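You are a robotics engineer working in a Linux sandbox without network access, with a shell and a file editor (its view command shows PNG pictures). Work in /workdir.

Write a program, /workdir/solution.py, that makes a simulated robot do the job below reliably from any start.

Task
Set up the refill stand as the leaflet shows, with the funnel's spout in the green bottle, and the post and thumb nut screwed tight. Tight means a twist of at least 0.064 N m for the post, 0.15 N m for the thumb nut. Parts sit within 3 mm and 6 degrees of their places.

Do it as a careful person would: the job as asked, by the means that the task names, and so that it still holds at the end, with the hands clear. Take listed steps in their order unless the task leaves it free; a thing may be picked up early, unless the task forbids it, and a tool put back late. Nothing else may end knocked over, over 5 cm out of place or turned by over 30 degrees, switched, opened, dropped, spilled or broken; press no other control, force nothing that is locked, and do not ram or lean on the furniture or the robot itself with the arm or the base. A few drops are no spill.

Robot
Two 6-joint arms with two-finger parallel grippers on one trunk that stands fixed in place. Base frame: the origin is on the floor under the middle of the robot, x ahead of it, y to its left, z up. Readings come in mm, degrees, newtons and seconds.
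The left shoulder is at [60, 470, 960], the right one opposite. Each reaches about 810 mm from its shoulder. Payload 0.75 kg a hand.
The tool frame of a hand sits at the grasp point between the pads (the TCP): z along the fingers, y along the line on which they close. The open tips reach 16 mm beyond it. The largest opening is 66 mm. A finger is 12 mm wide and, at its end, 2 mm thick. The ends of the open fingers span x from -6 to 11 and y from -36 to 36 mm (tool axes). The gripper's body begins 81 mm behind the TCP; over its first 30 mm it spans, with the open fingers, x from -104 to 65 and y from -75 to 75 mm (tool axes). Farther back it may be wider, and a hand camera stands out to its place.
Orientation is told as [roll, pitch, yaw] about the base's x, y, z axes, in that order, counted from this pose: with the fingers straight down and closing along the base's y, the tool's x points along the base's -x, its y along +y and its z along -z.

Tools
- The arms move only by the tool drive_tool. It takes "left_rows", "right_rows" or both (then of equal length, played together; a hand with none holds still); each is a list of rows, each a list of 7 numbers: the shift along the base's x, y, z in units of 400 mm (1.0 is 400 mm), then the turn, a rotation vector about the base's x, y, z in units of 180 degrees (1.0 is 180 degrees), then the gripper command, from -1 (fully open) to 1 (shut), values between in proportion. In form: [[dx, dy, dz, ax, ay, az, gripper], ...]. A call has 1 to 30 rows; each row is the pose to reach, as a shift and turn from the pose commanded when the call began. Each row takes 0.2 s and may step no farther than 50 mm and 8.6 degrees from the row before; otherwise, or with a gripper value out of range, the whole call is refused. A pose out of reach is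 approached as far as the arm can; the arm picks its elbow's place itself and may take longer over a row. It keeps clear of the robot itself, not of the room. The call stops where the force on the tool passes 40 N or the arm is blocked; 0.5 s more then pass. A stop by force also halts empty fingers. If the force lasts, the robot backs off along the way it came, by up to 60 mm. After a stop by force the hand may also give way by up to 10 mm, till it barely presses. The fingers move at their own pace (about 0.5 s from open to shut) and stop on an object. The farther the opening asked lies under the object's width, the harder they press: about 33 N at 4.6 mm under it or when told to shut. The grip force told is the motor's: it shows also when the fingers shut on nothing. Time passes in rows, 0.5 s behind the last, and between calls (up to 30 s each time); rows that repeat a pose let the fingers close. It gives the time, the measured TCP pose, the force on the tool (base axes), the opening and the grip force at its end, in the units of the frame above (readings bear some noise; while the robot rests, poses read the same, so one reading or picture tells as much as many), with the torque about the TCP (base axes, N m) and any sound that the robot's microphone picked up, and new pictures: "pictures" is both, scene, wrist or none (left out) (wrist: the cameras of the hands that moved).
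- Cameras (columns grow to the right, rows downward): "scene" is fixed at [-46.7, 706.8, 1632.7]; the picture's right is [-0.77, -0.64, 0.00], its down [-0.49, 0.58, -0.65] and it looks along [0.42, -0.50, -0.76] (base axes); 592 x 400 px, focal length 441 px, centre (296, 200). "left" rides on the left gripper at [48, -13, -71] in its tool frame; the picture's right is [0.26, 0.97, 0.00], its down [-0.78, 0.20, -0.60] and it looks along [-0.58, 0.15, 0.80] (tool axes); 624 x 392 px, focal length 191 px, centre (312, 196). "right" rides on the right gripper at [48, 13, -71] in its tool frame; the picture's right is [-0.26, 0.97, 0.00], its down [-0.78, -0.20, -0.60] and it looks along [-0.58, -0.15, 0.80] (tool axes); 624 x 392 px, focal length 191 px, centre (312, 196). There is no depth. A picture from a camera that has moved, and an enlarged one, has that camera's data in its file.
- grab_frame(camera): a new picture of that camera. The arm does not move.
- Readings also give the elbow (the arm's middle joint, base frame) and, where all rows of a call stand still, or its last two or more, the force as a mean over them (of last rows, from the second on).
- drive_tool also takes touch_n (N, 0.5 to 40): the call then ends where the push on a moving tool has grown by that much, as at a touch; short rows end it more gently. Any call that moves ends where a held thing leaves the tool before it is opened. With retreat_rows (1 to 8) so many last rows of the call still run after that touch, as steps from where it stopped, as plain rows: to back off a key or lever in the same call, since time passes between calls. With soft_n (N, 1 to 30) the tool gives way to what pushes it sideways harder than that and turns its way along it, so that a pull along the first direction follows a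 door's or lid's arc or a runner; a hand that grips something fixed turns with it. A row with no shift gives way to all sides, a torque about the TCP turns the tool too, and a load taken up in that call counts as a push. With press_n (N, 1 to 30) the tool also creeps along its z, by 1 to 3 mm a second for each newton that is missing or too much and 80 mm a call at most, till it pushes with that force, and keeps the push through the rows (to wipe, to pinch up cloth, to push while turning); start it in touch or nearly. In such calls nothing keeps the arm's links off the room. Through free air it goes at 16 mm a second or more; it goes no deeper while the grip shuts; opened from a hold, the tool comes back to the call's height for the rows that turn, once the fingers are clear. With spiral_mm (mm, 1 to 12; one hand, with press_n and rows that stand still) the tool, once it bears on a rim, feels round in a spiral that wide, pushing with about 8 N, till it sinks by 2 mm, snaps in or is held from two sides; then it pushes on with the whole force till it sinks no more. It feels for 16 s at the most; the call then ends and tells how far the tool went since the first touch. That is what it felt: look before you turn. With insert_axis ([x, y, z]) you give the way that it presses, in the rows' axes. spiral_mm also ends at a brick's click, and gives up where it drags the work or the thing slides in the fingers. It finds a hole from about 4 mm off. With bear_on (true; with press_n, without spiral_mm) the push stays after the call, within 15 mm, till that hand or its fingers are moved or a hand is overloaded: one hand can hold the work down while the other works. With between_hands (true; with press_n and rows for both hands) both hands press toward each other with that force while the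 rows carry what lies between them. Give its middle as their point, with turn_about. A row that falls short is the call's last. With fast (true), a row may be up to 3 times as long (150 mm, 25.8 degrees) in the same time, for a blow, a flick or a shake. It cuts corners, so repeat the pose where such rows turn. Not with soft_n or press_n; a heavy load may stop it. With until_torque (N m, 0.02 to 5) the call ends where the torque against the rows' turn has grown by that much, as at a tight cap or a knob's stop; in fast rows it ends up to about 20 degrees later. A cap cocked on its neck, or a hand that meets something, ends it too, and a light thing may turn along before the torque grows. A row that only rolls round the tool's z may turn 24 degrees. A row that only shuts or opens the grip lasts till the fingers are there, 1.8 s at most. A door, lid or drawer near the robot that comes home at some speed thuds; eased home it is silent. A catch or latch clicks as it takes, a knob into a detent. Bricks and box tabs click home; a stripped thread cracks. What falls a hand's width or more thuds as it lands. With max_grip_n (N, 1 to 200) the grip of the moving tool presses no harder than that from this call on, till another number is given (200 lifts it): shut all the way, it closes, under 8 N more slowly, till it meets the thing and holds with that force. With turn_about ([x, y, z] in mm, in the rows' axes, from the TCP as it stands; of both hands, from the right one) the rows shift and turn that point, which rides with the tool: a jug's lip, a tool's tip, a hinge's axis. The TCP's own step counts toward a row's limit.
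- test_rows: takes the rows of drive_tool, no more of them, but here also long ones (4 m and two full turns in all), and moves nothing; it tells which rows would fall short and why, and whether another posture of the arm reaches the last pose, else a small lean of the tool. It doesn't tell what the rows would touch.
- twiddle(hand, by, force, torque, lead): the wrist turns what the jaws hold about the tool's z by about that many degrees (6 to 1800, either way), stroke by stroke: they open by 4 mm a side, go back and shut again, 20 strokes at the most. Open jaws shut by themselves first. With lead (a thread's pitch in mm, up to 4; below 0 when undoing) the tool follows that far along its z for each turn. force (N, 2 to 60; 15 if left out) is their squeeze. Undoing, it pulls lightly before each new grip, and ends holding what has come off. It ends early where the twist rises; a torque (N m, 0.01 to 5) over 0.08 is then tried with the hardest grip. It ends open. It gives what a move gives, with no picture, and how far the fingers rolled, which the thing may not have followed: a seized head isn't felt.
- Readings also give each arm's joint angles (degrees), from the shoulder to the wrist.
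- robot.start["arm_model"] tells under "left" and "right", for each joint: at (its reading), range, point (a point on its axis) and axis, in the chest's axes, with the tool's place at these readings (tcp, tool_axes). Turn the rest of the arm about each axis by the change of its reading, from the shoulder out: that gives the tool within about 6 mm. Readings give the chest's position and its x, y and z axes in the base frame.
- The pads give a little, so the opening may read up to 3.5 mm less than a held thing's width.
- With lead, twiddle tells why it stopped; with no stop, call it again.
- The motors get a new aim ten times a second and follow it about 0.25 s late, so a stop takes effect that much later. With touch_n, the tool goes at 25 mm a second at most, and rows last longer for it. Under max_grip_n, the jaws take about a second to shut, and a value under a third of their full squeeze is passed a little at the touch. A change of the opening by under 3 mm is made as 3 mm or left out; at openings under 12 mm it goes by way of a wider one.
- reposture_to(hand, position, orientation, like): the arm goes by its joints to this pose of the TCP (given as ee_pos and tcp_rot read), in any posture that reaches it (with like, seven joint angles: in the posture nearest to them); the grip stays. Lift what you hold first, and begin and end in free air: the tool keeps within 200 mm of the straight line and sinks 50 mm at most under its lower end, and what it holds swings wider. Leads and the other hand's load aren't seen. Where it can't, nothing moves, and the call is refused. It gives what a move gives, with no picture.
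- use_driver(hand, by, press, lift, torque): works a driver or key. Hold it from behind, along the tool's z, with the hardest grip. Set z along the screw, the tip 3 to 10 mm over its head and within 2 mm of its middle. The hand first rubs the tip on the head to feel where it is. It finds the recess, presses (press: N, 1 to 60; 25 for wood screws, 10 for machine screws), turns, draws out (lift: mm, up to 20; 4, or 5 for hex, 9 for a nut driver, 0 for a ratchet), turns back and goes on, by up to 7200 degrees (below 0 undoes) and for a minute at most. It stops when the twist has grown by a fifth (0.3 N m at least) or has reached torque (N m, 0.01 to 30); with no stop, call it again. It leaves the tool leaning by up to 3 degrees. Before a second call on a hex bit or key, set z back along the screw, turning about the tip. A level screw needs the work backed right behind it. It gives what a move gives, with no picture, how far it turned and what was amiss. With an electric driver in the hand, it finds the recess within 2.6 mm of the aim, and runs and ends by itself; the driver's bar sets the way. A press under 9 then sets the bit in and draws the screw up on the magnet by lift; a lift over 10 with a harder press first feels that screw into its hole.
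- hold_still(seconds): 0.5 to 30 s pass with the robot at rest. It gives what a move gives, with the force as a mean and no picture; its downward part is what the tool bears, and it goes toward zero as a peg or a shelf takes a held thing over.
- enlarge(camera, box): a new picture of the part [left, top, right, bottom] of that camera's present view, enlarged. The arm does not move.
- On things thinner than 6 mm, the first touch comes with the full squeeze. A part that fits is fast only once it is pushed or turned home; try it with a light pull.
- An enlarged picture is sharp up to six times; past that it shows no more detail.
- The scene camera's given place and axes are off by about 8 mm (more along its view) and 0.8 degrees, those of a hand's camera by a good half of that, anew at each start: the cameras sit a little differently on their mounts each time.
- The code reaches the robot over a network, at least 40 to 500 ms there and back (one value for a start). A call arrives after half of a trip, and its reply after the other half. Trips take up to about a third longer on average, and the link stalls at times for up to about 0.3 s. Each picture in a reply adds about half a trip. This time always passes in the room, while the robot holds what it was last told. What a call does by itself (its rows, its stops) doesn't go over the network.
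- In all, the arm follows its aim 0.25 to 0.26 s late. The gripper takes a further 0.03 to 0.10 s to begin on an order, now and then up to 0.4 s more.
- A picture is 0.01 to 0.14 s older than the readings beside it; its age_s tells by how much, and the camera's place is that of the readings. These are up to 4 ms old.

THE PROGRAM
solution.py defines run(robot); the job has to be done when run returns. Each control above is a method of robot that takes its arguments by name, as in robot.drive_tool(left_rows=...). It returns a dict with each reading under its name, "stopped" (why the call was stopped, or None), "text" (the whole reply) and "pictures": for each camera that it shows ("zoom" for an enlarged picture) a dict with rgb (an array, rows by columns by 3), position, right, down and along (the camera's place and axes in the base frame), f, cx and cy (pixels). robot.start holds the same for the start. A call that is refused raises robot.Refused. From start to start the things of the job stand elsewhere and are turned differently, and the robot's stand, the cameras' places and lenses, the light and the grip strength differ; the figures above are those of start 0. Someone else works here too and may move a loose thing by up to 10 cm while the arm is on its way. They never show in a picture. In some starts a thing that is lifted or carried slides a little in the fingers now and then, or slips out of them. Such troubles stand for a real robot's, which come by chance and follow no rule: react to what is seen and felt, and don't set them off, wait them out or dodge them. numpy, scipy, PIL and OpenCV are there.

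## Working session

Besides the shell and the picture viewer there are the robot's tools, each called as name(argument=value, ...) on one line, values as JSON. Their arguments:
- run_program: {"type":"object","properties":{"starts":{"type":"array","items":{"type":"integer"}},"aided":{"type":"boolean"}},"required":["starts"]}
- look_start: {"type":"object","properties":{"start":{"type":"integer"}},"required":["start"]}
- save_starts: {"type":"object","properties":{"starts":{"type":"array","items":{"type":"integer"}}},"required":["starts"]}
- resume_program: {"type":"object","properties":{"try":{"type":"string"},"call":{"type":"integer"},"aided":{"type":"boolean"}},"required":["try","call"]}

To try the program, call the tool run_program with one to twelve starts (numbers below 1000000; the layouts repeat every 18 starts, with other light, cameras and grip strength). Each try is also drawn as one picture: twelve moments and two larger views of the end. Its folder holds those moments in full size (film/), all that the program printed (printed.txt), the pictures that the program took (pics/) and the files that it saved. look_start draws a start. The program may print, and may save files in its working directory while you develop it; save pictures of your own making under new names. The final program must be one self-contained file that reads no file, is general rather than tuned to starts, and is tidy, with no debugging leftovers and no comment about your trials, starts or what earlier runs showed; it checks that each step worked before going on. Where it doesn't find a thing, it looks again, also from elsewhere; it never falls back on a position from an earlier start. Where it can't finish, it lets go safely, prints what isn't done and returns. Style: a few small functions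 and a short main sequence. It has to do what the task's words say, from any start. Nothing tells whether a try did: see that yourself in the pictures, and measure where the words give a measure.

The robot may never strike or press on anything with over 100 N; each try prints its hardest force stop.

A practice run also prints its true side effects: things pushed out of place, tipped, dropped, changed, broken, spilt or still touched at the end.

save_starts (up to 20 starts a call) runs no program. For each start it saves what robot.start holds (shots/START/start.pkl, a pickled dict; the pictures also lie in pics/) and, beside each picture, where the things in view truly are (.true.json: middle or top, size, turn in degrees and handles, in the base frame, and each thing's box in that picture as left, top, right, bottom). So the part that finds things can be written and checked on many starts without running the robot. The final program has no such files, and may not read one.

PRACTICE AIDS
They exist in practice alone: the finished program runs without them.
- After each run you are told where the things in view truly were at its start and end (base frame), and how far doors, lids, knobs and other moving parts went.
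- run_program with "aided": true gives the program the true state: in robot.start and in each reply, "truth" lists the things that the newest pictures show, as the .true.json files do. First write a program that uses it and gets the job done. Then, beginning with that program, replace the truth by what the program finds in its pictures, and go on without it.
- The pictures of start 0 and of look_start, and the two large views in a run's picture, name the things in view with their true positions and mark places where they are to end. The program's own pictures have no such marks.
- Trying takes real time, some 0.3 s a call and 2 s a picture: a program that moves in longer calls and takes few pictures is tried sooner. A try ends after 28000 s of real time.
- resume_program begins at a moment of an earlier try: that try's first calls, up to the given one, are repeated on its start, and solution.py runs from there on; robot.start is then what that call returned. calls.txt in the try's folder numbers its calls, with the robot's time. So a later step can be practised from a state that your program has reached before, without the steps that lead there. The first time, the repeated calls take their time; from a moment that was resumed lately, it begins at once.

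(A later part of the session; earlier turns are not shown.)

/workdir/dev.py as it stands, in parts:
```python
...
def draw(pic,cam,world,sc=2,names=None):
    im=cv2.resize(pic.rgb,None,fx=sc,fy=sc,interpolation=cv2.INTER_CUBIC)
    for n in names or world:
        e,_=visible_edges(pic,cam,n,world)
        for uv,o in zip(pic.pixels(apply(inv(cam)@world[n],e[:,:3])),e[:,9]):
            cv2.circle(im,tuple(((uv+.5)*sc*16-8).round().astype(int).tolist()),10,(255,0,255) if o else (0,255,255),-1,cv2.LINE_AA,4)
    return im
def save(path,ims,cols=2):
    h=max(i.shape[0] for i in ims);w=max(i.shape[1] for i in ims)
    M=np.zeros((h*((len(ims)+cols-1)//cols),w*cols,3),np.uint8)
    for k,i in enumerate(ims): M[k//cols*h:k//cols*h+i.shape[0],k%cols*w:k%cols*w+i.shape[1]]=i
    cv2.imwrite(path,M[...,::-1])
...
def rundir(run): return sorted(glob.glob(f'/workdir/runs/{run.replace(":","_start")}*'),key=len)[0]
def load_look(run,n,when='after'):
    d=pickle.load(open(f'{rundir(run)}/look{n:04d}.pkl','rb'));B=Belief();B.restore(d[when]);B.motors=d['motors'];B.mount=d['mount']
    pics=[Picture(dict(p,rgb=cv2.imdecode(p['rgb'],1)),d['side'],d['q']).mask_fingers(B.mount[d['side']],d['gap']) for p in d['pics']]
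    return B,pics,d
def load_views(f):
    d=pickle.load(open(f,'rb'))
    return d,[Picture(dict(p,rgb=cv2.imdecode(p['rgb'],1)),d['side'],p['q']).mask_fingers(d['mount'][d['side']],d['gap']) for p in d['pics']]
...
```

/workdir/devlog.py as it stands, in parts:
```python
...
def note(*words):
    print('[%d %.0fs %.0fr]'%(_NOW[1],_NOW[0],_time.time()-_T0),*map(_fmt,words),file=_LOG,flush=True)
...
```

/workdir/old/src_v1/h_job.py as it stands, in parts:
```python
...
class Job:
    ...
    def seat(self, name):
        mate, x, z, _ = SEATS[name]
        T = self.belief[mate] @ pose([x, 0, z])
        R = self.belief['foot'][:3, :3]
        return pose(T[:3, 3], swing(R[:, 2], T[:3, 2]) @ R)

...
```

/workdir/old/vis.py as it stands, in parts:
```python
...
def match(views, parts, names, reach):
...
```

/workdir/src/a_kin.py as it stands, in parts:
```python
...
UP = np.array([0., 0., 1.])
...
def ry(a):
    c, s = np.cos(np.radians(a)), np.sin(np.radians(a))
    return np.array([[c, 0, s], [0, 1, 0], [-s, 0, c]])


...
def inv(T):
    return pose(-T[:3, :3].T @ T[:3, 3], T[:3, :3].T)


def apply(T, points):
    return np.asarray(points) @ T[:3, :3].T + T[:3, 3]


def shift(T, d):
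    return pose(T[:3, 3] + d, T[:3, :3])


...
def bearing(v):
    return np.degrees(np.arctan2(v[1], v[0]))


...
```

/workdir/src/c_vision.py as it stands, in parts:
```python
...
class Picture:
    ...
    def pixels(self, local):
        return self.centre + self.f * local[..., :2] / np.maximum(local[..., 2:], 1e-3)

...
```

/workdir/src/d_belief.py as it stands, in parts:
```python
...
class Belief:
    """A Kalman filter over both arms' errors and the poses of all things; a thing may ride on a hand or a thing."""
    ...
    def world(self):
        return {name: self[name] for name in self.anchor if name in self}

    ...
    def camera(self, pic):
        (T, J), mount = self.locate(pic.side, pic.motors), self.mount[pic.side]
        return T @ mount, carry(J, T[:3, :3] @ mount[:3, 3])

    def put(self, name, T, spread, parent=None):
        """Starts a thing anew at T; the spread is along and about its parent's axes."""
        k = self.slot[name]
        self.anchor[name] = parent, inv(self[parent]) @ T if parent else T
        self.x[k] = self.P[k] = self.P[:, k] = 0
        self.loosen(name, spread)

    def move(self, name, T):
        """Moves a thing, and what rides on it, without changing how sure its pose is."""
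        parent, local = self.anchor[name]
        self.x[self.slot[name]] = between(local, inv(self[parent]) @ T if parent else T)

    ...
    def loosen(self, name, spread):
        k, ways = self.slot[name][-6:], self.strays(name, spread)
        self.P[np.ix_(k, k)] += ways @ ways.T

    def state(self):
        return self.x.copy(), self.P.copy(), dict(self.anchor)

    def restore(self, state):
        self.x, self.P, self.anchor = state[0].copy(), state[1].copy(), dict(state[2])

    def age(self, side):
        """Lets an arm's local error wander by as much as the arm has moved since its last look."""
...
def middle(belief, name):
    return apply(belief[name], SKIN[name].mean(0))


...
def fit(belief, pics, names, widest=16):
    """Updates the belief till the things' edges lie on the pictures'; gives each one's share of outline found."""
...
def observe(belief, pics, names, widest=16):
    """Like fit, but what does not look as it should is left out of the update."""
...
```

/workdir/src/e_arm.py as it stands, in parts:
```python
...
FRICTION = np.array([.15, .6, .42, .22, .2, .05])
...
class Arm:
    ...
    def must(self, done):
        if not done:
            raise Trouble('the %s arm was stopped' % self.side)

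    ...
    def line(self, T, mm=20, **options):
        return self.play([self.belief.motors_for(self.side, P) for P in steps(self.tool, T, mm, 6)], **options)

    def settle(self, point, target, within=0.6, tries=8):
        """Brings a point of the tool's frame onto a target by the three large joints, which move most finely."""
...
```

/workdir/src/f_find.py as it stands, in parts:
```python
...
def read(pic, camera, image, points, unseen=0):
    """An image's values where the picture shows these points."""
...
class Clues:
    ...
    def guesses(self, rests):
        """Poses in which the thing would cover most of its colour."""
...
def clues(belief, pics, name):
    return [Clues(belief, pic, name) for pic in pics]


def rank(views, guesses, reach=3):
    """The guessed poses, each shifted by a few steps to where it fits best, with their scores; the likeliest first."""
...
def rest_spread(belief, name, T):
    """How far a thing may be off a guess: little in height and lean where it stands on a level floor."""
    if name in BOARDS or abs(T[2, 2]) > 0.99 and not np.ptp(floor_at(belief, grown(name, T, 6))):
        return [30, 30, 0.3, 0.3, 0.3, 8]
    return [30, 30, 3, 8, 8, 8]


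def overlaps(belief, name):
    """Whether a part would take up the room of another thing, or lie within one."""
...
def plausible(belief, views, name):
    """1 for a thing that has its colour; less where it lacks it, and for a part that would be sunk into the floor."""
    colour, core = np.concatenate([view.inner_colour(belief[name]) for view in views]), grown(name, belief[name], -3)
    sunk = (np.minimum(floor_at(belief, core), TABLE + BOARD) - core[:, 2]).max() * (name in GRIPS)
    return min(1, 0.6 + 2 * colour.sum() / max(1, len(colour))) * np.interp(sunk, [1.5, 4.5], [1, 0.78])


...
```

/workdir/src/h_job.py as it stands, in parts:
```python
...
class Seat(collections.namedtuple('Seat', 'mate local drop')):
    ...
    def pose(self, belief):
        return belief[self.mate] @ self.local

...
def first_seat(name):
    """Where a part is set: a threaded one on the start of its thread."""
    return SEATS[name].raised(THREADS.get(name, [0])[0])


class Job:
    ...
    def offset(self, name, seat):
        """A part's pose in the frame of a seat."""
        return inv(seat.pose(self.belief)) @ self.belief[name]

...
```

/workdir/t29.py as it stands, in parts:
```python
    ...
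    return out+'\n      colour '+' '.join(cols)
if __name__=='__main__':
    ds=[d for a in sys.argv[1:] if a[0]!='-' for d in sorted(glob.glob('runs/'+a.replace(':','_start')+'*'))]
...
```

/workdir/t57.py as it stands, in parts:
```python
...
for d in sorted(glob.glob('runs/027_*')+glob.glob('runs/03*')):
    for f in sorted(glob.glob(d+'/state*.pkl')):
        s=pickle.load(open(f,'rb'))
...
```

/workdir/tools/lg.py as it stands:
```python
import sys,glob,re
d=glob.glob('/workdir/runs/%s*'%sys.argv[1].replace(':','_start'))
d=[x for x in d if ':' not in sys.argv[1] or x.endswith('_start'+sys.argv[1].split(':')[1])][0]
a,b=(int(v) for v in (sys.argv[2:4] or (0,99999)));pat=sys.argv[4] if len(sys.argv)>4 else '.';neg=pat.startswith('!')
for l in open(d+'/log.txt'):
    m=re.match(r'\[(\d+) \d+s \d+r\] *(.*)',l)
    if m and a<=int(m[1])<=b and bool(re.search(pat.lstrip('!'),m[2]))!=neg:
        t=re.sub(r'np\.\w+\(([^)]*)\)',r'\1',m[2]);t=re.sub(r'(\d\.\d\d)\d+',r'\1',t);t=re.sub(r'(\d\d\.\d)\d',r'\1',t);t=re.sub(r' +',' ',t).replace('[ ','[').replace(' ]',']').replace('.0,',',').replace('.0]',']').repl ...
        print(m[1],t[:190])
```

```bash
cd /workdir && export OMP_NUM_THREADS=1 && python3 tools/lg.py 031:66 85 150 | cut -c1-190; cat t58.py; cat dev.py; cat tools/looks.py
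```

```text
87 pushed 17 65 66.6 [379. -112.6 749.5] 175.8 [54.0 39.6 0.01]
90 look right {postB:.83 foot:.80 post:.80 sleeve:.86}
90 seen [378.5 -113.8 749.5] 177.0
90 awkward 0.00
90 foot err [-2.46 5.04 -0.35] tilt 0.3/0 yaw 177.0/176.0 [381, -119, 765] @ 90
91 CHECKPOINT position foot 91
91 STEP mount post
91 sits post [-80.0 183.3 -14.] 0.20 80.8
91 plan post (5.62, 'right') 0.00 12 None
96 look right {postB:.77 post:.74 sleeve:.84 ringarm:.79}
101 look right {postB:.76 post:.73 sleeve:.84 ringarm:.79}
110 look right {postB:.79 post:.68 sleeve:.84 ringarm:.79}
110 in hand [1.13 3.92 144.5] [-0.01 -0.04 -1.] 11.1
110 place 2.45
114 look right {foot:.82 post:.77 ringarm:.83}
118 look right {foot:.81 post:.75}
126 lined up 1.00 [-0.52 0.42 11.7] 2.27
127 down [0.51 2.06 2.85] [1.6, 1.9, 17] 0
128 down [0.48 2.89 -5.74] [1.7, 1, 18.2] 0
131 look right {foot:.82 post:.75 sleeve:.67 ringarm:.33}
131 seen [-0.42 3.7 -3.32] 2.98
137 look right {postB:.80 foot:.81 post:.35 sleeve:.75 ringarm:.73}
137 again post 0.39
137 TROUBLE the post is not where it was post
138 CHECKPOINT trouble 138
import re,glob,numpy as np,collections
rows=[]
for d in sorted(glob.glob('runs/027_*')+glob.glob('runs/030*')+glob.glob('runs/031*')):
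    name=None;seq=None
    for l in open(d+'/log.txt'):
        m=re.match(r'\[(\d+) [^\]]*\] (.*)',l)
        if not m: continue
        c,t=int(m[1]),m[2]
        if t.startswith('STEP mount'): name=t[11:].strip()
        num=lambda s:[float(x) for x in re.findall(r'-?\d+\.?\d*',s)]
        if t.startswith('lined up'): v=num(t);seq=[(v[3],None)];c0=c
        elif t.startswith('down') and seq: v=num(t);seq.append((v[2],v[5]))
        elif t.startswith('seen') and seq: v=num(t);rows.append((d[5:],c0,name,seq,v));seq=None
F=[]
for d,c,name,seq,v in rows:
    if len(seq)>60: continue
    for (z0,_),(z,f) in zip(seq,seq[1:]):
        if z>4 and z0-z>3: F.append(f)
print(len(rows),len(F),np.percentile(F,[1,10,50,90,95,98,99,100]))
for d,c,name,seq,v in rows:
    if len(seq)<60 and any(f>7.5 and z0-z>3 and (z>2 or z0-z>6) for (z0,_),(z,f) in zip(seq,seq[1:])):
        print(d,c,name,' '.join('%.0f'%z+('(%.0f)'%f if f is not None else '') for z,f in seq[-9:]),'seen',v)
import pickle,sys,json,glob,time
for _f in sorted(glob.glob('/workdir/src/*.py')): exec(compile(open(_f).read(),_f,'exec'))
np.set_printoptions(precision=2,suppress=True,linewidth=170)
SH={'stand foot':'foot','spacer sleeve':'sleeve','ring arm':'ring arm','bottle cup':'cup','refill bottle':'bottle','funnel lid':'lid','thumb nut':'thumb nut','post board':'post board','funnel board':'funnel board','funnel':'funnel','post':'post','strainer':'strainer','refill stand leaflet':'leaflet'}
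def truth_pose(t):
    if 'leaflet' in t['name']:
        R=rz(t['yaw']+90);return pose(np.r_[t['centre'][:2],750]+R@[-94,0,0],R@ry(29))
    R=rz(t['yaw']);off=np.array([43.5 if t['name']=='ring arm' else 0,0,t['size'][2]/2])
    p=np.array(t['centre'])-R@off
    if not t['tilt']: p[2]=t['foot_top_z'][0]
    return pose(p,R)
def draw(pic,cam,world,sc=2,names=None):
    im=cv2.resize(pic.rgb,None,fx=sc,fy=sc,interpolation=cv2.INTER_CUBIC)
    for n in names or world:
        e,_=visible_edges(pic,cam,n,world)
        for uv,o in zip(pic.pixels(apply(inv(cam)@world[n],e[:,:3])),e[:,9]):
            cv2.circle(im,tuple(((uv+.5)*sc*16-8).round().astype(int).tolist()),10,(255,0,255) if o else (0,255,255),-1,cv2.LINE_AA,4)
    return im
def save(path,ims,cols=2):
    h=max(i.shape[0] for i in ims);w=max(i.shape[1] for i in ims)
    M=np.zeros((h*((len(ims)+cols-1)//cols),w*cols,3),np.uint8)
    for k,i in enumerate(ims): M[k//cols*h:k//cols*h+i.shape[0],k%cols*w:k%cols*w+i.shape[1]]=i
    cv2.imwrite(path,M[...,::-1])
def loadpic(f):
    d=json.load(open(f[:-4]+'.json'));d['rgb']=cv2.imread(f)[...,::-1].copy();return Picture(d)
SURVEY=(18,20,22,23,24,26,29,31,33,34)
def survey_log(s): return pickle.load(open(f'/workdir/runs/013_start{s}/log.pkl','rb'))
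def layout(s):
    TR={}
    for f in glob.glob(f'/workdir/shots/{s%18}/pics/*.true.json'):
        d=json.load(open(f));d=d if isinstance(d,list) else d.get('things') or list(d.values())[0]
        for t in d:
            if t['name'] in SH and 'size' in t: TR[SH[t['name']]]=t
    return TR
def rundir(run): return sorted(glob.glob(f'/workdir/runs/{run.replace(":","_start")}*'),key=len)[0]
def load_look(run,n,when='after'):
    d=pickle.load(open(f'{rundir(run)}/look{n:04d}.pkl','rb'));B=Belief();B.restore(d[when]);B.motors=d['motors'];B.mount=d['mount']
    pics=[Picture(dict(p,rgb=cv2.imdecode(p['rgb'],1)),d['side'],d['q']).mask_fingers(B.mount[d['side']],d['gap']) for p in d['pics']]
    return B,pics,d
def load_views(f):
    d=pickle.load(open(f,'rb'))
    return d,[Picture(dict(p,rgb=cv2.imdecode(p['rgb'],1)),d['side'],p['q']).mask_fingers(d['mount'][d['side']],d['gap']) for p in d['pics']]
def ideal(s,parts=True):
    B=Belief();TR=layout(s)
    for n,t in TR.items():
        if n in BOARDS+('leaflet',) or parts: B.put(n,truth_pose(t),[1]*6)
    for side in SHOULDER: B.motors[side]=inverse(side,parking(side))
    return B
def seat_of(B,name):
    mate,x,z,_=SEATS[name];return B[mate]@pose([x,0,z])
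def ideal(s,parts=True):
    B=Belief();TR=layout(s)
    if s%18==0: TR['funnel board']=dict(name='funnel board',centre=[440,185,781],yaw=-90,size=[210,210,62],tilt=0,foot_top_z=[750])
    for n,t in TR.items():
        if n in BOARDS+('leaflet',) or parts: B.put(n,truth_pose(t),[1]*6)
    for side in SHOULDER: B.motors[side]=inverse(side,parking(side))
    return B
import sys;sys.path.insert(0,'/workdir')
from dev import *
# usage: looks.py rundir call[:which] ...   (which: w wide, z zoom)
run=sys.argv[1];ims=[]
for a in sys.argv[2:]:
    n,_,w=a.partition(':');B,pics,d=load_look(run,int(n))
    for p in ([pics[0]] if w=='w' else pics[1:] if w=='z' else pics):
        im=draw(p,B.camera(p)[0],B.world(),1);cv2.putText(im,n,(5,20),0,.7,(255,255,255),2);ims.append(im)
if len(ims)>4: ims=[cv2.resize(i,None,fx=.8,fy=.8,interpolation=cv2.INTER_AREA) for i in ims]
save('/workdir/v/a.png',ims,2 if len(ims)<=4 else 3)
```

```bash
cd /workdir && export OMP_NUM_THREADS=1 && python3 t58.py | cut -c1-200; cat > t60.py <<'EOF'
exec(open('t58.py').read().split('F=[]')[0])
for d,c,name,seq,v in rows:
    if name=='post' and len(seq)<60: print(d,c,' '.join('%.1f'%z+('(%.0f)'%f if f is not None else '') for z,f in seq[-9:]),'seen',v)
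EOF
python3 t60.py
```

```text
401 1701 [-0.8  0.3  1.4  2.9  4.   5.6  6.9 14. ]
027_start37 686 sleeve 4(4) 4(14) 5(16) 6(16) 4(20) 4(14) 5(16) 4(19) 4(16) seen [0.84, -1.71, 3.86, 6.53]
027_start45 538 sleeve 47(3) 40(2) 34(2) 27(4) 22(0) 23(1) 22(1) 24(2) 25(4) seen [2.39, -0.76, 19.68, 1.65]
027_start52 594 thumb nut 13 10(11) 10(16) 1(10) 0(16) seen [-0.32, 0.61, 1.33, 0.47]
027_start52 975 strainer 13 3(11) 3(11) 4(10) 4(10) 4(10) seen [-0.55, 0.02, 4.15, 5.65]
027_start53 508 sleeve 170 166(8) 166(12) 166(6) 166(7) 167(8) seen [-0.74, -0.19, 166.36, 4.49]
030_start64 492 ring arm 20 13(5) 9(8) 4(5) 2(12) 2(12) 2(14) seen [-1.07, 0.42, 1.69, 0.43]
030_start71 221 post 12 6(0) 0(12) 0(15) seen [-0.18, 0.08, 0.1, 0.37]
031_start57 1016 bottle 19 16(13) 12(12) 4(12) -5(13) seen [-3.16, -0.73, -4.69, 15.73]
031_start66 126 post 12 3(17) -6(18) seen [-0.42, 3.7, -3.32, 2.98]
031_start75 476 ring arm 30(2) 27(8) 27(11) 26(14) 18(1) 12(1) 6(2) 2(8) 1(14) seen [-0.98, 1.22, 1.5, 0.64]
031_start75 525 thumb nut 14 10(12) 9(15) 8(15) 8(17) 7(15) seen [0.39, -0.07, 10.31, 15.75]
031_start81 491 ring arm 26(8) 25(10) 24(13) 24(15) 17(5) 17(6) 17(8) 17(10) 16(11) seen [-1.65, -0.34, 16.6, 3.75]
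031_start81 551 thumb nut 14 10(8) 9(10) 4(6) 3(10) 3(12) 3(14) 2(13) seen [-0.74, -0.75, 3.9, 10.9]
031_start88 571 thumb nut 14 11(9) 10(13) 10(13) 9(16) 0(6) 0(11) seen [-0.95, -0.03, 1.06, 0.76]
027_start36 249 12.0 2.5(2) 0.3(10) 0.4(14) seen [0.01, -0.05, 0.69, 0.26]
027_start37 548 12.1 5.7(0) 1.5(-0) 0.4(11) seen [-0.27, 0.11, 0.6, 0.33]
027_start38 444 10.7 8.4(-0) 6.0(1) 4.4(1) 0.6(6) 0.8(10) seen [-0.17, 0.15, 0.93, 0.12]
027_start40 125 12.7 5.5(-0) 0.2(7) 0.1(13) seen [-0.6, -0.08, 0.31, 0.49]
027_start41 105 12.0 10.5(12) 10.7(8) 11.1(8) 11.3(9) seen [1.53, -1.3, 11.9, 5.1]
027_start41 124 12.6 11.2(16) 11.6(9) 11.5(10) 11.6(12) seen [-0.19, -2.28, 12.15, 5.14]
027_start41 138 13.1 11.5(14) 11.5(8) 11.8(9) 11.9(11) 12.3(13) seen [0.48, -1.78, 13.99, 5.84]
027_start41 158 11.3 4.0(2) 3.2(20) 2.4(20) 2.3(19) 2.2(18) seen [-0.94, -0.07, 1.4, 0.63]
027_start42 70 12.3 5.2(1) -0.0(8) seen [-0.1, 0.08, -0.01, 0.32]
027_start43 656 13.5 6.3(-1) 0.9(0) 0.8(10) seen [-1.01, -0.04, 0.8, 0.32]
027_start45 407 12.3 4.8(1) -0.8(1) seen [-0.45, 0.4, -0.87, 0.59]
027_start50 537 16.3 10.1(-1) 6.8(0) 2.0(1) 0.5(8) seen [-0.1, -0.04, 0.79, 0.29]
027_start52 193 12.0 5.7(0) 0.1(10) 0.0(15) seen [-0.23, 0.06, 0.79, 0.33]
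027_start53 234 10.7 6.1(1) 1.8(-0) 0.2(11) 0.2(10) seen [-0.32, -0.27, 0.08, 0.29]
027_start67 769 9.5 4.7(-1) 0.3(2) 0.4(3) seen [-0.2, -0.24, 0.24, 0.43]
030_start54 176 13.2 10.8(8) 10.7(12) 10.4(5) 10.6(12) 10.6(14) seen [2.1, -0.19, 10.93, 0.27]
030_start54 196 10.6 5.3(1) 0.9(8) 0.9(13) seen [0.09, -0.01, 0.61, 0.16]
030_start55 137 13.1 6.0(1) 2.1(0) -0.2(10) seen [-0.43, 0.23, 0.08, 0.22]
030_start56 101 11.2 5.4(0) 0.7(10) 0.7(13) seen [-0.21, 0.2, 0.82, 0.22]
030_start58 97 12.5 5.2(1) -0.1(7) seen [-0.13, 0.16, 0.03, 0.33]
030_start59 96 12.3 10.6(13) 10.4(17) 10.2(7) 10.3(16) 10.2(18) seen [1.51, -0.86, 11.0, 0.37]
030_start59 113 12.1 4.7(0) 0.9(16) -0.1(18) seen [-0.42, -0.01, 1.12, 0.43]
030_start60 79 11.7 5.8(-0) 0.8(5) 0.7(14) seen [-0.05, 0.06, 1.12, 0.21]
030_start61 150 12.1 10.7(8) 10.7(6) 10.6(11) 10.5(13) seen [1.26, -0.13, 10.89, 0.09]
030_start61 169 10.9 3.7(0) 0.9(14) 1.0(14) seen [-0.67, -0.24, 0.96, 0.93]
030_start62 74 11.8 11.0(11) 11.1(7) 10.9(15) 10.8(17) seen [0.25, -2.33, 11.8, 0.49]
030_start62 90 12.2 7.8(1) 3.6(1) 1.4(12) 0.9(14) seen [-0.2, 0.02, 0.89, 0.15]
030_start64 137 12.2 5.3(0) 0.4(9) 0.3(14) seen [-0.2, 0.01, 0.53, 0.31]
030_start65 74 12.1 11.1(9) 11.3(10) 10.8(10) 10.8(12) seen [0.6, 1.63, 11.26, 0.21]
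030_start65 93 12.6 7.3(-0) 2.3(0) 1.4(10) seen [-0.23, 0.02, 0.95, 0.14]
030_start68 224 10.5 10.5(5) 10.5(5) 10.5(12) 10.6(10) seen [-1.3, -2.59, 11.94, 1.91]
030_start68 243 12.6 3.3(-0) 1.4(13) 1.4(17) seen [-0.11, 0.24, 1.09, 0.39]
030_start71 221 12.3 6.4(0) 0.0(12) 0.0(15) seen [-0.18, 0.08, 0.1, 0.37]
031_start57 81 12.5 4.3(1) 0.5(12) 0.4(14) seen [-0.35, 0.04, 0.7, 0.06]
031_start63 286 12.7 5.0(-0) -0.6(4) seen [0.6, -1.65, -0.21, 1.33]
031_start66 126 11.7 2.9(17) -5.7(18) seen [-0.42, 3.7, -3.32, 2.98]
031_start66 288 9.3 9.4(2) 6.4(0) 4.5(-1) 2.7(1) 0.2(2) 0.0(4) seen [0.46, -0.21, 0.34, 1.39]
031_start69 134 10.7 9.9(-0) 10.1(3) 10.0(10) 10.0(12) seen [2.85, 0.78, 10.77, 0.48]
031_start69 153 12.0 6.9(-0) 2.1(0) 0.8(11) seen [-0.73, -0.01, 0.65, 0.44]
031_start70 169 12.6 5.2(0) 0.5(9) 0.5(8) seen [-0.27, -0.05, 0.6, 0.46]
031_start75 87 12.8 10.0(7) 9.8(12) 10.1(6) 9.9(10) 9.7(13) seen [-0.8, -1.74, 10.86, 1.11]
031_start75 101 13.4 10.7(9) 10.6(14) 10.2(8) 9.9(15) 9.7(15) seen [-0.82, -1.54, 10.89, 1.28]
031_start75 117 12.2 4.5(2) 0.2(12) 0.1(14) seen [-0.14, 0.22, 1.04, 0.27]
031_start81 128 11.6 4.2(0) 0.2(8) 0.1(10) seen [-0.11, -0.0, 0.38, 0.53]
031_start83 75 11.2 6.0(0) 2.2(1) 0.9(8) seen [-0.49, -0.03, 0.81, 0.23]
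031_start85 292 12.5 7.0(1) 2.2(-1) 0.4(8) 0.4(12) seen [-0.36, -0.12, 0.89, 0.62]
031_start86 237 11.5 6.1(1) 0.1(5) 0.0(12) seen [-0.11, 0.05, 0.47, 0.09]
031_start88 166 11.8 6.3(1) 1.8(4) 1.7(13) 1.7(8) 1.6(10) 1.4(10) seen [-0.22, -0.02, 1.37, 0.35]
031_start89 220 13.0 5.5(0) 0.1(8) 0.1(14) seen [-0.33, -0.43, 3.32, 0.69]
```

```bash
cd /workdir && export OMP_NUM_THREADS=1 && cat > t61.py <<'EOF'
from dev import *
import re
def trial(run,n):
    out=[]
    for dz,sp in ((0,0),(0,4),(0,8),(8,2),(14,2),(18,2)):
        B,pics,d=load_look(run,n,'before');B.age(d['side'])
        B.move('post',shift(B['post'],dz*B['post'][:3,2]));B.loosen('post',[0,0,sp,0,0,0])
        sc=observe(B,pics,[n for n in B.anchor if n!='leaflet'])
        T=inv(first_seat('post').pose(B))@B['post'];out.append('%.1f(%.2f,%.2f)'%(T[2,3],sc['post'],sc['foot']))
    print(run,n,*out)
trial('031:66',131)
for run in '031:69 031:70 031:75 031:81 031:83 031:85 031:86 031:88 031:89 030:54 030:55 030:59'.split():
    st=False
    for l in open(rundir(run)+'/log.txt'):
        if 'STEP' in l: st='mount post' in l
        m=re.match(r'\[(\d+) [^\]]*\] seen',l)
        if m and st: trial(run,int(m[1]))
EOF
python3 t61.py; python3 tools/looks.py 031:66 131 118
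```

```text
031:66 131 -3.4(0.75,0.82) -2.9(0.75,0.82) -2.9(0.76,0.82) 4.7(0.77,0.82) 10.3(0.78,0.81) 10.4(0.77,0.81)
031:69 141 10.9(0.82,0.81) 10.9(0.82,0.81) 10.9(0.82,0.81) 16.0(0.80,0.81) 23.3(0.78,0.81) 26.0(0.77,0.81)
031:69 159 0.6(0.82,0.83) 0.6(0.82,0.83) 0.5(0.82,0.83) 7.1(0.80,0.82) 18.1(0.76,0.83) 18.4(0.77,0.83)
031:70 175 0.6(0.81,0.83) 0.6(0.81,0.83) 0.6(0.81,0.83) 3.8(0.80,0.83) 12.8(0.77,0.83) 15.3(0.75,0.83)
031:75 95 10.9(0.73,0.83) 11.0(0.73,0.83) 10.9(0.73,0.83) 18.1(0.71,0.83) 21.5(0.68,0.83) 22.4(0.67,0.83)
031:75 109 10.8(0.73,0.83) 11.0(0.73,0.83) 10.9(0.73,0.83) 11.9(0.68,0.83) 18.9(0.68,0.83) 22.6(0.68,0.83)
031:75 123 1.1(0.74,0.83) 1.1(0.74,0.83) 1.0(0.74,0.83) 6.2(0.72,0.83) 10.9(0.68,0.83) 12.7(0.67,0.83)
031:81 134 0.4(0.83,0.82) 0.4(0.83,0.82) 0.4(0.83,0.82) 7.6(0.82,0.82) 13.2(0.80,0.82) 14.1(0.79,0.82)
031:83 81 0.8(0.79,0.85) 0.8(0.79,0.85) 0.8(0.79,0.85) 7.3(0.78,0.85) 14.1(0.76,0.85) 17.4(0.74,0.85)
031:85 299 0.9(0.82,0.85) 0.9(0.82,0.85) 1.0(0.82,0.85) 5.0(0.81,0.85) 11.4(0.79,0.85) 17.3(0.76,0.85)
031:86 243 0.5(0.81,0.85) 0.5(0.81,0.85) 0.5(0.82,0.85) 6.3(0.80,0.85) 12.5(0.78,0.85) 15.0(0.76,0.85)
031:88 175 1.3(0.75,0.85) 1.3(0.75,0.85) 1.4(0.75,0.85) 6.8(0.73,0.85) 10.6(0.72,0.85) 14.6(0.69,0.85)
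031:89 226 3.3(0.81,0.80) 3.4(0.81,0.80) 3.5(0.81,0.80) 5.9(0.81,0.80) 10.9(0.77,0.80) 19.4(0.72,0.80)
030:54 184 10.9(0.84,0.81) 10.9(0.84,0.81) 10.9(0.84,0.81) 15.9(0.83,0.82) 22.3(0.81,0.82) 27.6(0.77,0.82)
030:54 202 0.5(0.82,0.83) 0.5(0.82,0.83) 0.5(0.82,0.83) 6.8(0.80,0.83) 12.3(0.78,0.83) 18.4(0.76,0.83)
030:55 143 0.0(0.73,0.82) 0.0(0.73,0.82) -5.1(0.72,0.82) 7.2(0.70,0.82) 11.9(0.67,0.82) 14.2(0.66,0.82)
030:59 104 11.1(0.81,0.83) 11.1(0.81,0.83) 8.6(0.81,0.83) 14.4(0.80,0.83) 22.9(0.78,0.83) 24.9(0.78,0.83)
030:59 119 1.1(0.81,0.84) 1.1(0.81,0.84) 1.1(0.81,0.84) 4.6(0.80,0.84) 14.1(0.77,0.84) 15.6(0.76,0.85)
```

View /workdir/v/a.png

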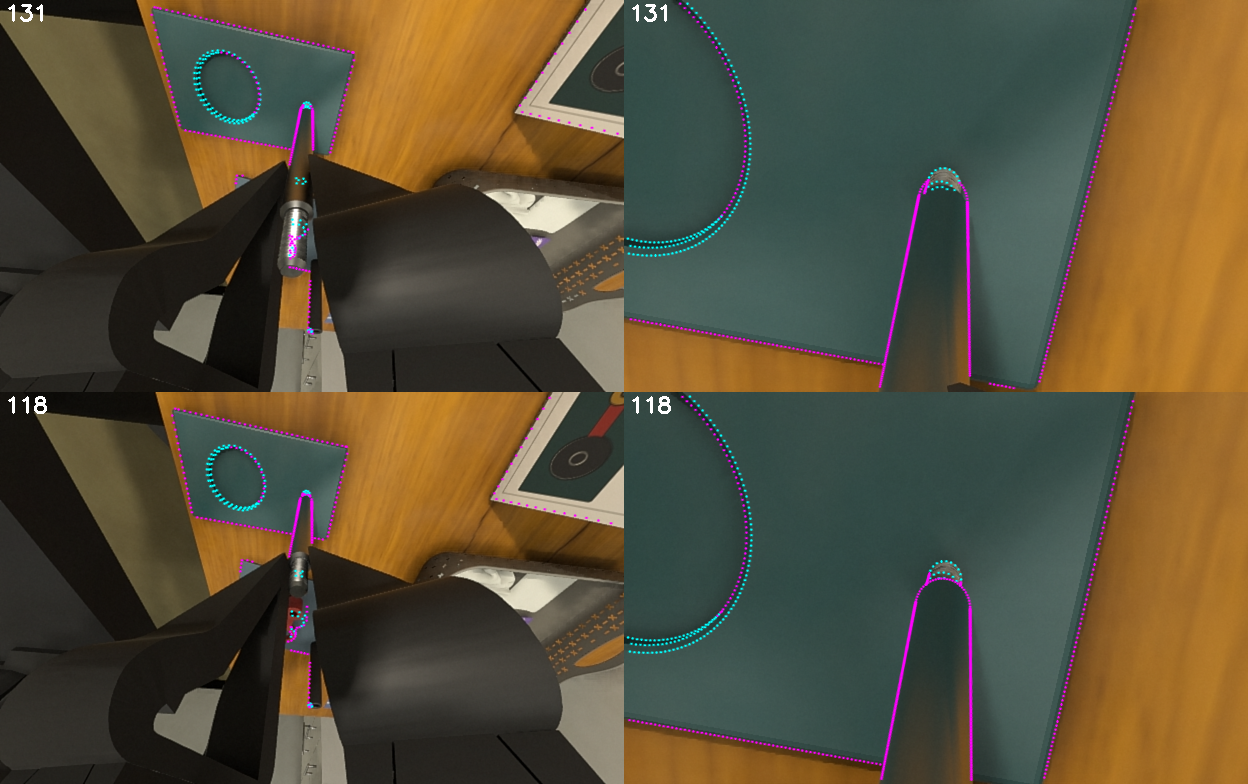

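```bash
cd /workdir && export OMP_NUM_THREADS=1 && cat > t60.py <<'EOF'
exec(open('t58.py').read().split('F=[]')[0])
drop={'post':10,'sleeve':166,'cup':6,'bottle':20,'ring arm':48,'thumb nut':11,'funnel':50,'strainer':10,'lid':7}
for n in drop:
    R=[(np.hypot(*v[:2]),v[2],v[3],seq[-1][1] or 0,d,c) for d,c,name,seq,v in rows if name==n and v[2]<max(2.5,min(5,drop[n]/3))]
    A=np.array([r[:4] for r in R]);print(n,len(R),'lat',np.percentile(A[:,0],[50,90]).round(1),'tilt',np.percentile(A[:,2],[50,90]).round(1),'F',np.percentile(A[:,3],[10,50,90]).round(0))
    for r in R:
        if r[0]>2.2 or r[2]>7 or r[1]<-3: print('      ',r[4],r[5],np.round(r[:4],1))
EOF
python3 t60.py
```

```text
post 37 lat [0.3 0.8] tilt [0.3 0.8] F [ 6. 12. 16.]
       031_start66 126 [ 3.7 -3.3  3.  18.2]
sleeve 41 lat [0.9 1.5] tilt [0.3 1.1] F [ 2. 11. 16.]
       027_start38 659 [8.3 0.2 4.7 4.9]
cup 35 lat [0.6 1. ] tilt [0.3 0.6] F [ 5.  9. 11.]
bottle 36 lat [0.8 1.7] tilt [0.7 1.5] F [0. 4. 8.]
       031_start57 1016 [ 3.2 -4.7 15.7 13. ]
       031_start75 429 [ 2.4 -0.3  2.2  5.4]
ring arm 35 lat [1.1 1.5] tilt [0.6 1. ] F [ 4. 12. 15.]
thumb nut 34 lat [0.9 1.8] tilt [0.8 1.6] F [ 7. 11. 15.]
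       027_start53 1297 [ 1.1 -4.1  4.7  1. ]
       031_start69 656 [2.5 0.4 1.4 4.7]
       031_start83 483 [2.5 0.4 0.6 8.9]
funnel 33 lat [1.3 3.7] tilt [1.1 4.1] F [ 1.  4. 10.]
       027_start37 1172 [3.8 1.1 4.7 9.9]
       027_start50 1231 [3.  1.1 3.2 8.3]
       027_start53 5252 [2.2 0.3 4.4 1.3]
       027_start67 2068 [ 5.3  1.6  6.  11.5]
       030_start58 742 [ 3.6 -0.5  2.6  1.1]
       030_start65 721 [ 4.2 -1.1  3.9  1.5]
       030_start68 891 [2.9 0.  2.  3.6]
       031_start83 698 [ 4.7 -0.6  4.1  2.1]
strainer 33 lat [0.9 2. ] tilt [0.7 1.4] F [ 4.  9. 14.]
       027_start52 1028 [ 2.3 -0.4  0.  10.7]
       031_start83 749 [ 2.6 -0.6  0.1 10.5]
lid 32 lat [0.8 1.2] tilt [0.6 1.1] F [3. 6. 9.]
```

```bash
cd /workdir && export OMP_NUM_THREADS=1 && cat > e.py <<'EOF'
from tools.sub import sub
sub('e','''    def reach(self, T, within):''','''    def hover(self, point, target):
        """Settles, and forgets what that has added to the droop: it is friction, and would drag the next move aside."""
        droop = self.droop
        self.settle(point, target)
        self.slack, self.droop = np.clip(self.slack + (self.droop - droop) / FRICTION, -1, 1), droop

    def reach(self, T, within):''')
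sub('h','''                arm.settle((inv(arm.tool) @ belief[name])[:3, 3], apply(seat.pose(belief), (seat.drop + 2.5) * UP))''','''                arm.hover((inv(arm.tool) @ belief[name])[:3, 3], apply(seat.pose(belief), (seat.drop + 2.5) * UP))''')
sub('h','''        """Lowers the held part with a light push; where it catches, the push grows and leans toward the seat's axis."""''','''        """Lowers the held part till it bears; where it catches, the push grows a little and leans toward the axis."""''')
sub('h','''        while at[2] > 1.5 * (catches > 0) and catches < 4:
            goal = against + max(lowest - 7 - 1.5 * catches, -5) * UP
            arm.must(arm.line(shift(home, axes @ goal), mm=4, free=False))
            at = self.offset(arm.held, seat)[:3, 3]
''','''        while catches < 4 and lowest > -12:
            goal = against + max(lowest - 7 - 1.5 * catches, min(lowest, 0) - 5) * UP
            arm.must(arm.line(shift(home, axes @ goal), mm=4, free=False))
            at, push = self.offset(arm.held, seat)[:3, 3], arm.reply[arm.side + '_force'][2]
''')
sub('h','''            note('down', at, arm.reply[arm.side + '_force'], catches)
''','''            note('down', at, arm.reply[arm.side + '_force'], catches)
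            if push > 16 or at[2] < 1.5 and (catches or push > 6):
                return
''')
EOF
python3 e.py; python3 tools/lg.py 031:69 500 900 '!^\S+ (look|down|regrip|stroke|ring miss|again|   )' | cut -c1-170 | head -70
```

```text
500 down [0.14 0. 37.7] [-0.2, 0.6, 1.3] 0
501 down [1.19 -0.23 36.3] [0.5, 0.8, 1.8] 1
502 down [-0.95 1.32 30.7] [-1.7, -1.2, -0.9] 0
503 down [1.08 0.61 29.3] [0.6, 0.7, 0.7] 1
504 down [-1.1 -0.72 22.9] [1.4, 1.3, 0.5] 0
505 down [-0.01 -0.92 22.3] [-3.4, -6.5, 0.3] 1
506 down [-0.31 -0.62 17.2] [-1.9, -2.9, 1.3] 0
507 down [-0.67 -0.48 14.9] [-0.2, -3.3, 0.1] 0
508 down [-0.09 -0.57 12.9] [0.5, -2.1, 2.2] 0
509 down [-0.12 -0.81 11.9] [-1.6, -2.1, 2] 1
510 down [-0.2 -0.65 10.5] [-1.7, -2.6, 3] 2
511 down [0.05 -0.77 8.28] [-2, -3.9, 3.9] 0
512 down [-0.13 -0.89 6.35] [-0.4, -1.3, 2.8] 0
513 down [-0.28 -0.65 4.64] [0.3, -2.5, 1.8] 0
514 down [-0.21 -0.56 3.74] [-1.3, -2.3, 2.8] 1
515 down [-0.12 -0.59 2.53] [-1.6, -4.5, 3.3] 2
516 down [-0.24 -0.7 1.23] [-0.4, -2.9, 3.4] 3
519 look right {funnelB:.77 postB:.76 foot:.84 cup:.75 strainer:.66 post:.77 sleeve:.83 ringarm:.77 thumbnut:.67}
519 seen [-1.31 -0.03 1.27] 0.83
525 look right {funnelB:.81 postB:.80 foot:.83 cup:.59 bottle:.63 strainer:.64 post:.76 sleeve:.83 ringarm:.77 thumbnut:.63}
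525 sits ring arm [-1.37 -0.52 1.78] 0.88 0.05
525 ring arm err [-2.45 -0.25 1.35] tilt 1.1/2 yaw 42.6/43.0 [371, -12, 898] @ 525
525 foot err [-2.08 0.36 -0.7] tilt 0.4/0 yaw 42.5/43.0 [376, -8, 765] @ 525
526 CHECKPOINT mount ring arm 526
526 STEP mount thumb nut
526 sits thumb nut [-156.6 -199.5 -166.5] 4.52 79.5
526 plan thumb nut (11, 'right') 0.00 28 None
530 look right {postB:.85 thumbnut:.78}
535 look right {postB:.85 thumbnut:.75}
542 look right {postB:.83 thumbnut:.80}
542 in hand [2.7 -0.38 17.4] [-0.04 0.03 -1.] 26.5
542 place 2.29
543 STOPPED drive_tool stopped in row 9 (right hand): the held thing left the tool; the commanded pose is now the measured one
543 SOUND heard: thud
544 TROUBLE the right arm was stopped None
545 CHECKPOINT trouble 545
559 review thumb nut {postB:.82 foot:.79 cup:.67 sleeve:.77 thumbnut:.14}
559 review thumb nut {postB:.82 foot:.79 cup:.68 sleeve:.77 thumbnut:.13}
559 hint thumb nut 0.24 0.60
559 hint thumb nut 0 0.60
559 hint thumb nut 0 0.60
559 find thumb nut [0.82 0.82 0.82 0.81] 0.76
559 thumb nut err [-1.43 0.62 -0.4] tilt 10.6/0 yaw -143.9/-31.0 [367, -263, 763] @ 559
559 STEP mount thumb nut
559 sits thumb nut [-128.8 -180.2 -166.3] 10.8 172.7
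559 plan thumb nut (14.2, 'right') 10.0 28 None
564 look right {postB:.83 thumbnut:.82}
568 look right {postB:.85 thumbnut:.82}
572 STOPPED drive_tool stopped in row 5 (right hand): the held thing left the tool; the commanded pose is now the measured one
573 TROUBLE the right arm was stopped None
574 CHECKPOINT trouble 574
588 review thumb nut {postB:.83 foot:.80 cup:.68 sleeve:.71 thumbnut:.74}
588 review thumb nut {postB:.83 foot:.81 cup:.67 sleeve:.72 thumbnut:.74}
588 thumb nut err [-2.67 -0.6 -1.48] tilt 0.7/0 yaw 0.1/-28.0 [369, -264, 763] @ 588
588 STEP mount thumb nut
588 sits thumb nut [-130.7 -183.4 -167.7] 0.79 -43.0
588 plan thumb nut (12.9, 'right') 0.00 28 None
593 look right {postB:.85 foot:.60 thumbnut:.00}
593 again thumb nut 0.04
593 TROUBLE the thumb nut is not where it was thumb nut
594 CHECKPOINT trouble 594
608 review thumb nut {postB:.84 foot:.81 cup:.64 sleeve:.80 thumbnut:.09}
608 review thumb nut {postB:.84 foot:.81 cup:.67 sleeve:.80 thumbnut:.09}
608 hint thumb nut 0.16 0.47
608 hint thumb nut 0 0.60
608 hint thumb nut 0 0.60
608 find thumb nut [0.44 0.42 0.42 0.42] 0.63
608 thumb nut err [95.1 185.5 15.5] tilt 30.7/0 yaw 96.8/-21.0 [305, -210, 763] @ 608
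608 STEP mount thumb nut
608 sits thumb nut [56.1 -33.9 -147.9] 30.2 53.6
```

```bash
cd /workdir && export OMP_NUM_THREADS=1 && python3 tools/lg.py 031:69 608 700 | grep -v -E " (down|regrip|stroke|ring miss)" | cut -c1-170 | head -50; cat t53.py
```

```text
608 review thumb nut {postB:.84 foot:.81 cup:.64 sleeve:.80 thumbnut:.09}
608 review thumb nut {postB:.84 foot:.81 cup:.67 sleeve:.80 thumbnut:.09}
608 hint thumb nut 0.16 0.47
608 hint thumb nut 0 0.60
608 hint thumb nut 0 0.60
608 find thumb nut [0.44 0.42 0.42 0.42] 0.63
608 thumb nut err [95.1 185.5 15.5] tilt 30.7/0 yaw 96.8/-21.0 [305, -210, 763] @ 608
608 STEP mount thumb nut
608 sits thumb nut [56.1 -33.9 -147.9] 30.2 53.6
608 aside [480. -95. 750.] None
608 aside [315. -185. 756.] None
608 aside [240. 55. 750.] None
608 aside [480. -215. 750.] None
608 aside [480. -155. 750.] None
608 aside [345. -245. 756.] None
608 aside [480. -95. 750.] None
608 aside [315. -185. 756.] None
608 aside [240. 55. 750.] None
608 aside [480. -215. 750.] None
608 aside [480. -155. 750.] None
608 aside [345. -245. 756.] None
608 TROUBLE no hand can bring the thumb nut to its place thumb nut
609 CHECKPOINT trouble 609
621 review thumb nut {funnelB:.77 postB:.78 foot:.71 cup:.79 bottle:.65 strainer:.74 funnel:.74 lid:.69 post:.77 sleeve:.66 ringarm:.71 thumbnut:.32}
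621 review thumb nut {funnelB:.77 postB:.79 foot:.73 cup:.79 bottle:.66 strainer:.74 funnel:.75 lid:.74 post:.77 sleeve:.68 ringarm:.71 thumbnut:.32}
621 hint thumb nut 0.44 1.00
621 hint thumb nut 0.48 0.76
621 hint thumb nut 0.52 0.71
621 find thumb nut [0.81 0.81 0.81 0.8] 0.79
621 thumb nut err [-1.96 -1.52 -0.92] tilt 10.9/0 yaw 75.3/-21.0 [305, -210, 763] @ 621
621 STEP position foot
621 awkward 0.00
621 foot err [-2.51 -0.11 -0.63] tilt 0.5/0 yaw 42.8/43.0 [376, -8, 765] @ 621
622 CHECKPOINT position foot 622
622 STEP mount thumb nut
622 sits thumb nut [-141.2 -101.4 -166.5] 10.6 32.4
622 plan thumb nut (14.1, 'right') 10.0 28 None
627 look right {postB:.81 foot:.61 cup:.71 bottle:.68 sleeve:.83 thumbnut:.75}
631 look right {postB:.75 foot:.64 cup:.76 bottle:.73 thumbnut:.77}
640 look right {postB:.83 foot:.40 thumbnut:.82}
640 in hand [4.92 -0.36 18.4] [-0.17 0.02 -0.99] 26.5
640 place 2.30
644 look right {funnelB:.72 postB:.86 foot:.79 cup:.68 bottle:.71 strainer:.56 funnel:.72 lid:.55 post:.69 sleeve:.82 ringarm:.76 thumbnut:.81}
648 look right {funnelB:.74 postB:.86 foot:.80 cup:.72 bottle:.69 strainer:.59 funnel:.75 lid:.48 post:.58 sleeve:.82 ringarm:.77 thumbnut:.81}
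656 lined up 1.00 [-0.99 -0.14 12.8] 0.76
666 look right {funnelB:.67 postB:.86 foot:.78 cup:.74 bottle:.75 funnel:.72 lid:.44 sleeve:.82 ringarm:.76 thumbnut:.75}
666 seen [-0.75 -2.4 0.41] 1.40
672 look right {funnelB:.74 postB:.86 foot:.81 cup:.79 bottle:.64 funnel:.79 lid:.62 sleeve:.80 ringarm:.76 thumbnut:.82}
672 sits thumb nut [-0.8 -2.44 1.19] 1.57 120.1
672 thumb nut err [-2.15 -0.47 0.64] tilt 1.0/0 yaw 162.9/73.0 [339, -42, 928] @ 672
from dev import *
import dev
def note(*w): print('   ',*w)
dev.note=note
for n,s in ((50,51),(622,623)):
    d,pics=load_views('runs/030_start71/views%04d.pkl'%n)
    st=pickle.load(open('runs/030_start71/state%04d.pkl'%s,'rb'));B=Belief();B.__dict__.update(st['belief'])
    was=B['thumb nut']
    print(find(B,pics,'thumb nut',[was],True),middle(B,'thumb nut'),angle(B['thumb nut'][:3,2],UP))
```

```bash
cd /workdir && export OMP_NUM_THREADS=1 && ls runs/031_start63/views* runs/031_start66/views* | tr '\n' ' '; python3 tools/lg.py 031:63 100 240 'find|TROUBLE|err|SOUND|STOP' | cut -c1-150;python3 tools/lg.py 031:66 137 240 'find|TROUBLE|err|SOUND|STOP' | cut -c1-150
```

```text
runs/031_start63/views0021.pkl runs/031_start63/views0040.pkl runs/031_start63/views0131.pkl runs/031_start63/views0146.pkl runs/031_start63/views0162.pkl runs/031_start63/views0176.pkl runs/031_start63/views0191.pkl runs/031_start63/views0207.pkl runs/031_start63/views0221.pkl runs/031_start63/views0649.pkl runs/031_start63/views1161.pkl runs/031_start66/views0021.pkl runs/031_start66/views0040.pkl runs/031_start66/views0152.pkl runs/031_start66/views0167.pkl runs/031_start66/views0183.pkl runs/031_start66/views0197.pkl runs/031_start66/views0212.pkl runs/031_start66/views0228.pkl runs/031_start66/views1075.pkl 115 STOPPED drive_tool stopped in row 29 (right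 hand): the held thing left the tool; the commanded pose is now the measured one
116 TROUBLE the right arm was stopped None
131 find post [0.55 0.45 0.44 0.43] 0.55
146 find post [0.49 0.47 0.46 0.45] 0.55
162 find post [0.53 0.44 0.38 0.36] 0.55
162 foot err [-0.47 -0.86 -1.05] tilt 0.2/0 yaw 48.1/49.0 [386, -3, 765] @ 162
162 TROUBLE the post is not found post
176 find post [0.62 0.58 0.48 0.44] 0.55
191 find post [0.56 0.47 0.46 0.45] 0.55
207 find post [0.55 0.44 0.44 0.41] 0.55
207 foot err [-0.51 -1.13 -1.22] tilt 0.4/0 yaw 48.1/49.0 [386, -3, 765] @ 207
207 TROUBLE the post is not found post
221 find post [0.65 0.58 0.48 0.45] 0.62
221 post err [-1.23 -3.22 0.15] tilt 90.6/90 yaw -170.0/100.0 [459, -110, 756] @ 221
137 TROUBLE the post is not where it was post
152 find post [0.62 0.56 0.53 0.51] 0.55
167 find post [0.59 0.53 0.48 0.44] 0.55
183 find post [0.45 0.36 0.35 0.33] 0.55
183 foot err [-1.39 5.41 -0.57] tilt 0.3/0 yaw 176.6/176.0 [381, -119, 765] @ 183
183 TROUBLE the post is not found post
197 find post [0.57 0.56 0.56 0.54] 0.55
212 find post [0.56 0.52 0.49 0.47] 0.55
228 find post [0.49 0.36 0.36 0.34] 0.59
228 post err [6.25 -12.1 -13.1] tilt 90.7/95 yaw 98.5/-176.0 [442, -219, 768] @ 228
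```

```bash
cd /workdir && export OMP_NUM_THREADS=1 && cat > t62.py <<'EOF'
from dev import *
def load(run,n):
    d,pics=load_views(f'{rundir(run)}/views{n:04d}.pkl')
    s=min(int(f[-8:-4]) for f in glob.glob(rundir(run)+'/state*.pkl') if int(f[-8:-4])>n) 
    B=Belief();B.restore(d['state']);B.motors=d['motors'];B.mount=d['mount'];B.age(d['side']);B.anchor.pop('post',None)
    observe(B,pics,[n for n in B.anchor if n!='leaflet'])
    return B,pics,d
if __name__=='__main__':
  ims=[]
  for run,n in (('031:63',176),('031:66',152)):
    B,pics,d=load(run,n);print(d['truth']['post'])
    views=clues(B,pics,'post');ranked=rank(views,[T for v in views for T in v.guesses([ry(0),ry(90)])]);start=B.state()
    for k,(sc,T) in enumerate(ranked[:4]):
        B.put('post',T,rest_spread(B,'post',T));sh=fit(B,pics,['post'],3+166/50)
        print(round(sc,2),apply(T,[0,0,83]),bearing(T[:,2]),sh,middle(B,'post'),plausible(B,views,'post'),overlaps(B,'post'))
        if k==0:
            for p in pics:
                im=draw(p,B.camera(p)[0],B.world(),3,['post']);c=(p.pixels(apply(inv(B.camera(p)[0]),middle(B,'post')))*3).astype(int)
                c=np.clip(c,[300,200],[1872-300,1176-200]);ims.append(im[c[1]-200:c[1]+200,c[0]-280:c[0]+280])
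        B.restore(start)
  save('v/a.png',ims,3)
EOF
python3 t62.py
```

```text
{'name': 'post', 'centre': [459.0, -110.0, 756.0], 'size': [12.0, 12.0, 166.0], 'yaw': 100.0, 'tilt': 90, 'foot_top_z': [749.0, 763.0], 'at': 176}
0.66 [ 457.58 -115.97  756.  ] 12.0 {'post': np.float64(0.6949712298956425)} [ 458.04 -113.34  757.64] 1.0 False
0.57 [ 472.61 -263.19  839.  ] 0.0 {'post': np.float64(0.34857854624025175)} [ 467.76 -263.51  838.79] 1.0 False
0.44 [ 701.49 -410.3   756.  ] 0.0 {'post': np.float64(0.5363573959250745)} [ 706.33 -412.16  750.74] 0.78 False
0.44 [ 468.74 -263.19  839.  ] 0.0 {'post': np.float64(0.34248753231762363)} [ 467.27 -263.47  838.64] 1.0 False
{'name': 'post', 'centre': [442.0, -219.0, 768.0], 'size': [12.0, 12.0, 166.0], 'yaw': -176.0, 'tilt': 95, 'foot_top_z': [752.0, 784.0], 'at': 152}
0.65 [ 441.59 -189.17  756.  ] 96.00000000000001 {'post': np.float64(0.5738474132131356)} [ 437.62 -195.78  750.84] 0.78 False
0.62 [ 441.59 -189.17  756.  ] 96.00000000000001 {'post': np.float64(0.5738474132132326)} [ 437.62 -195.78  750.84] 0.78 False
0.56 [ 445.56 -213.32  756.  ] -84.00000000000003 {'post': np.float64(0.5755620146439494)} [ 443.88 -249.68  746.8 ] 0.78 False
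0.54 [ 445.56 -213.32  756.  ] -84.00000000000003 {'post': np.float64(0.5755620146439223)} [ 443.88 -249.68  746.8 ] 0.78 False
```

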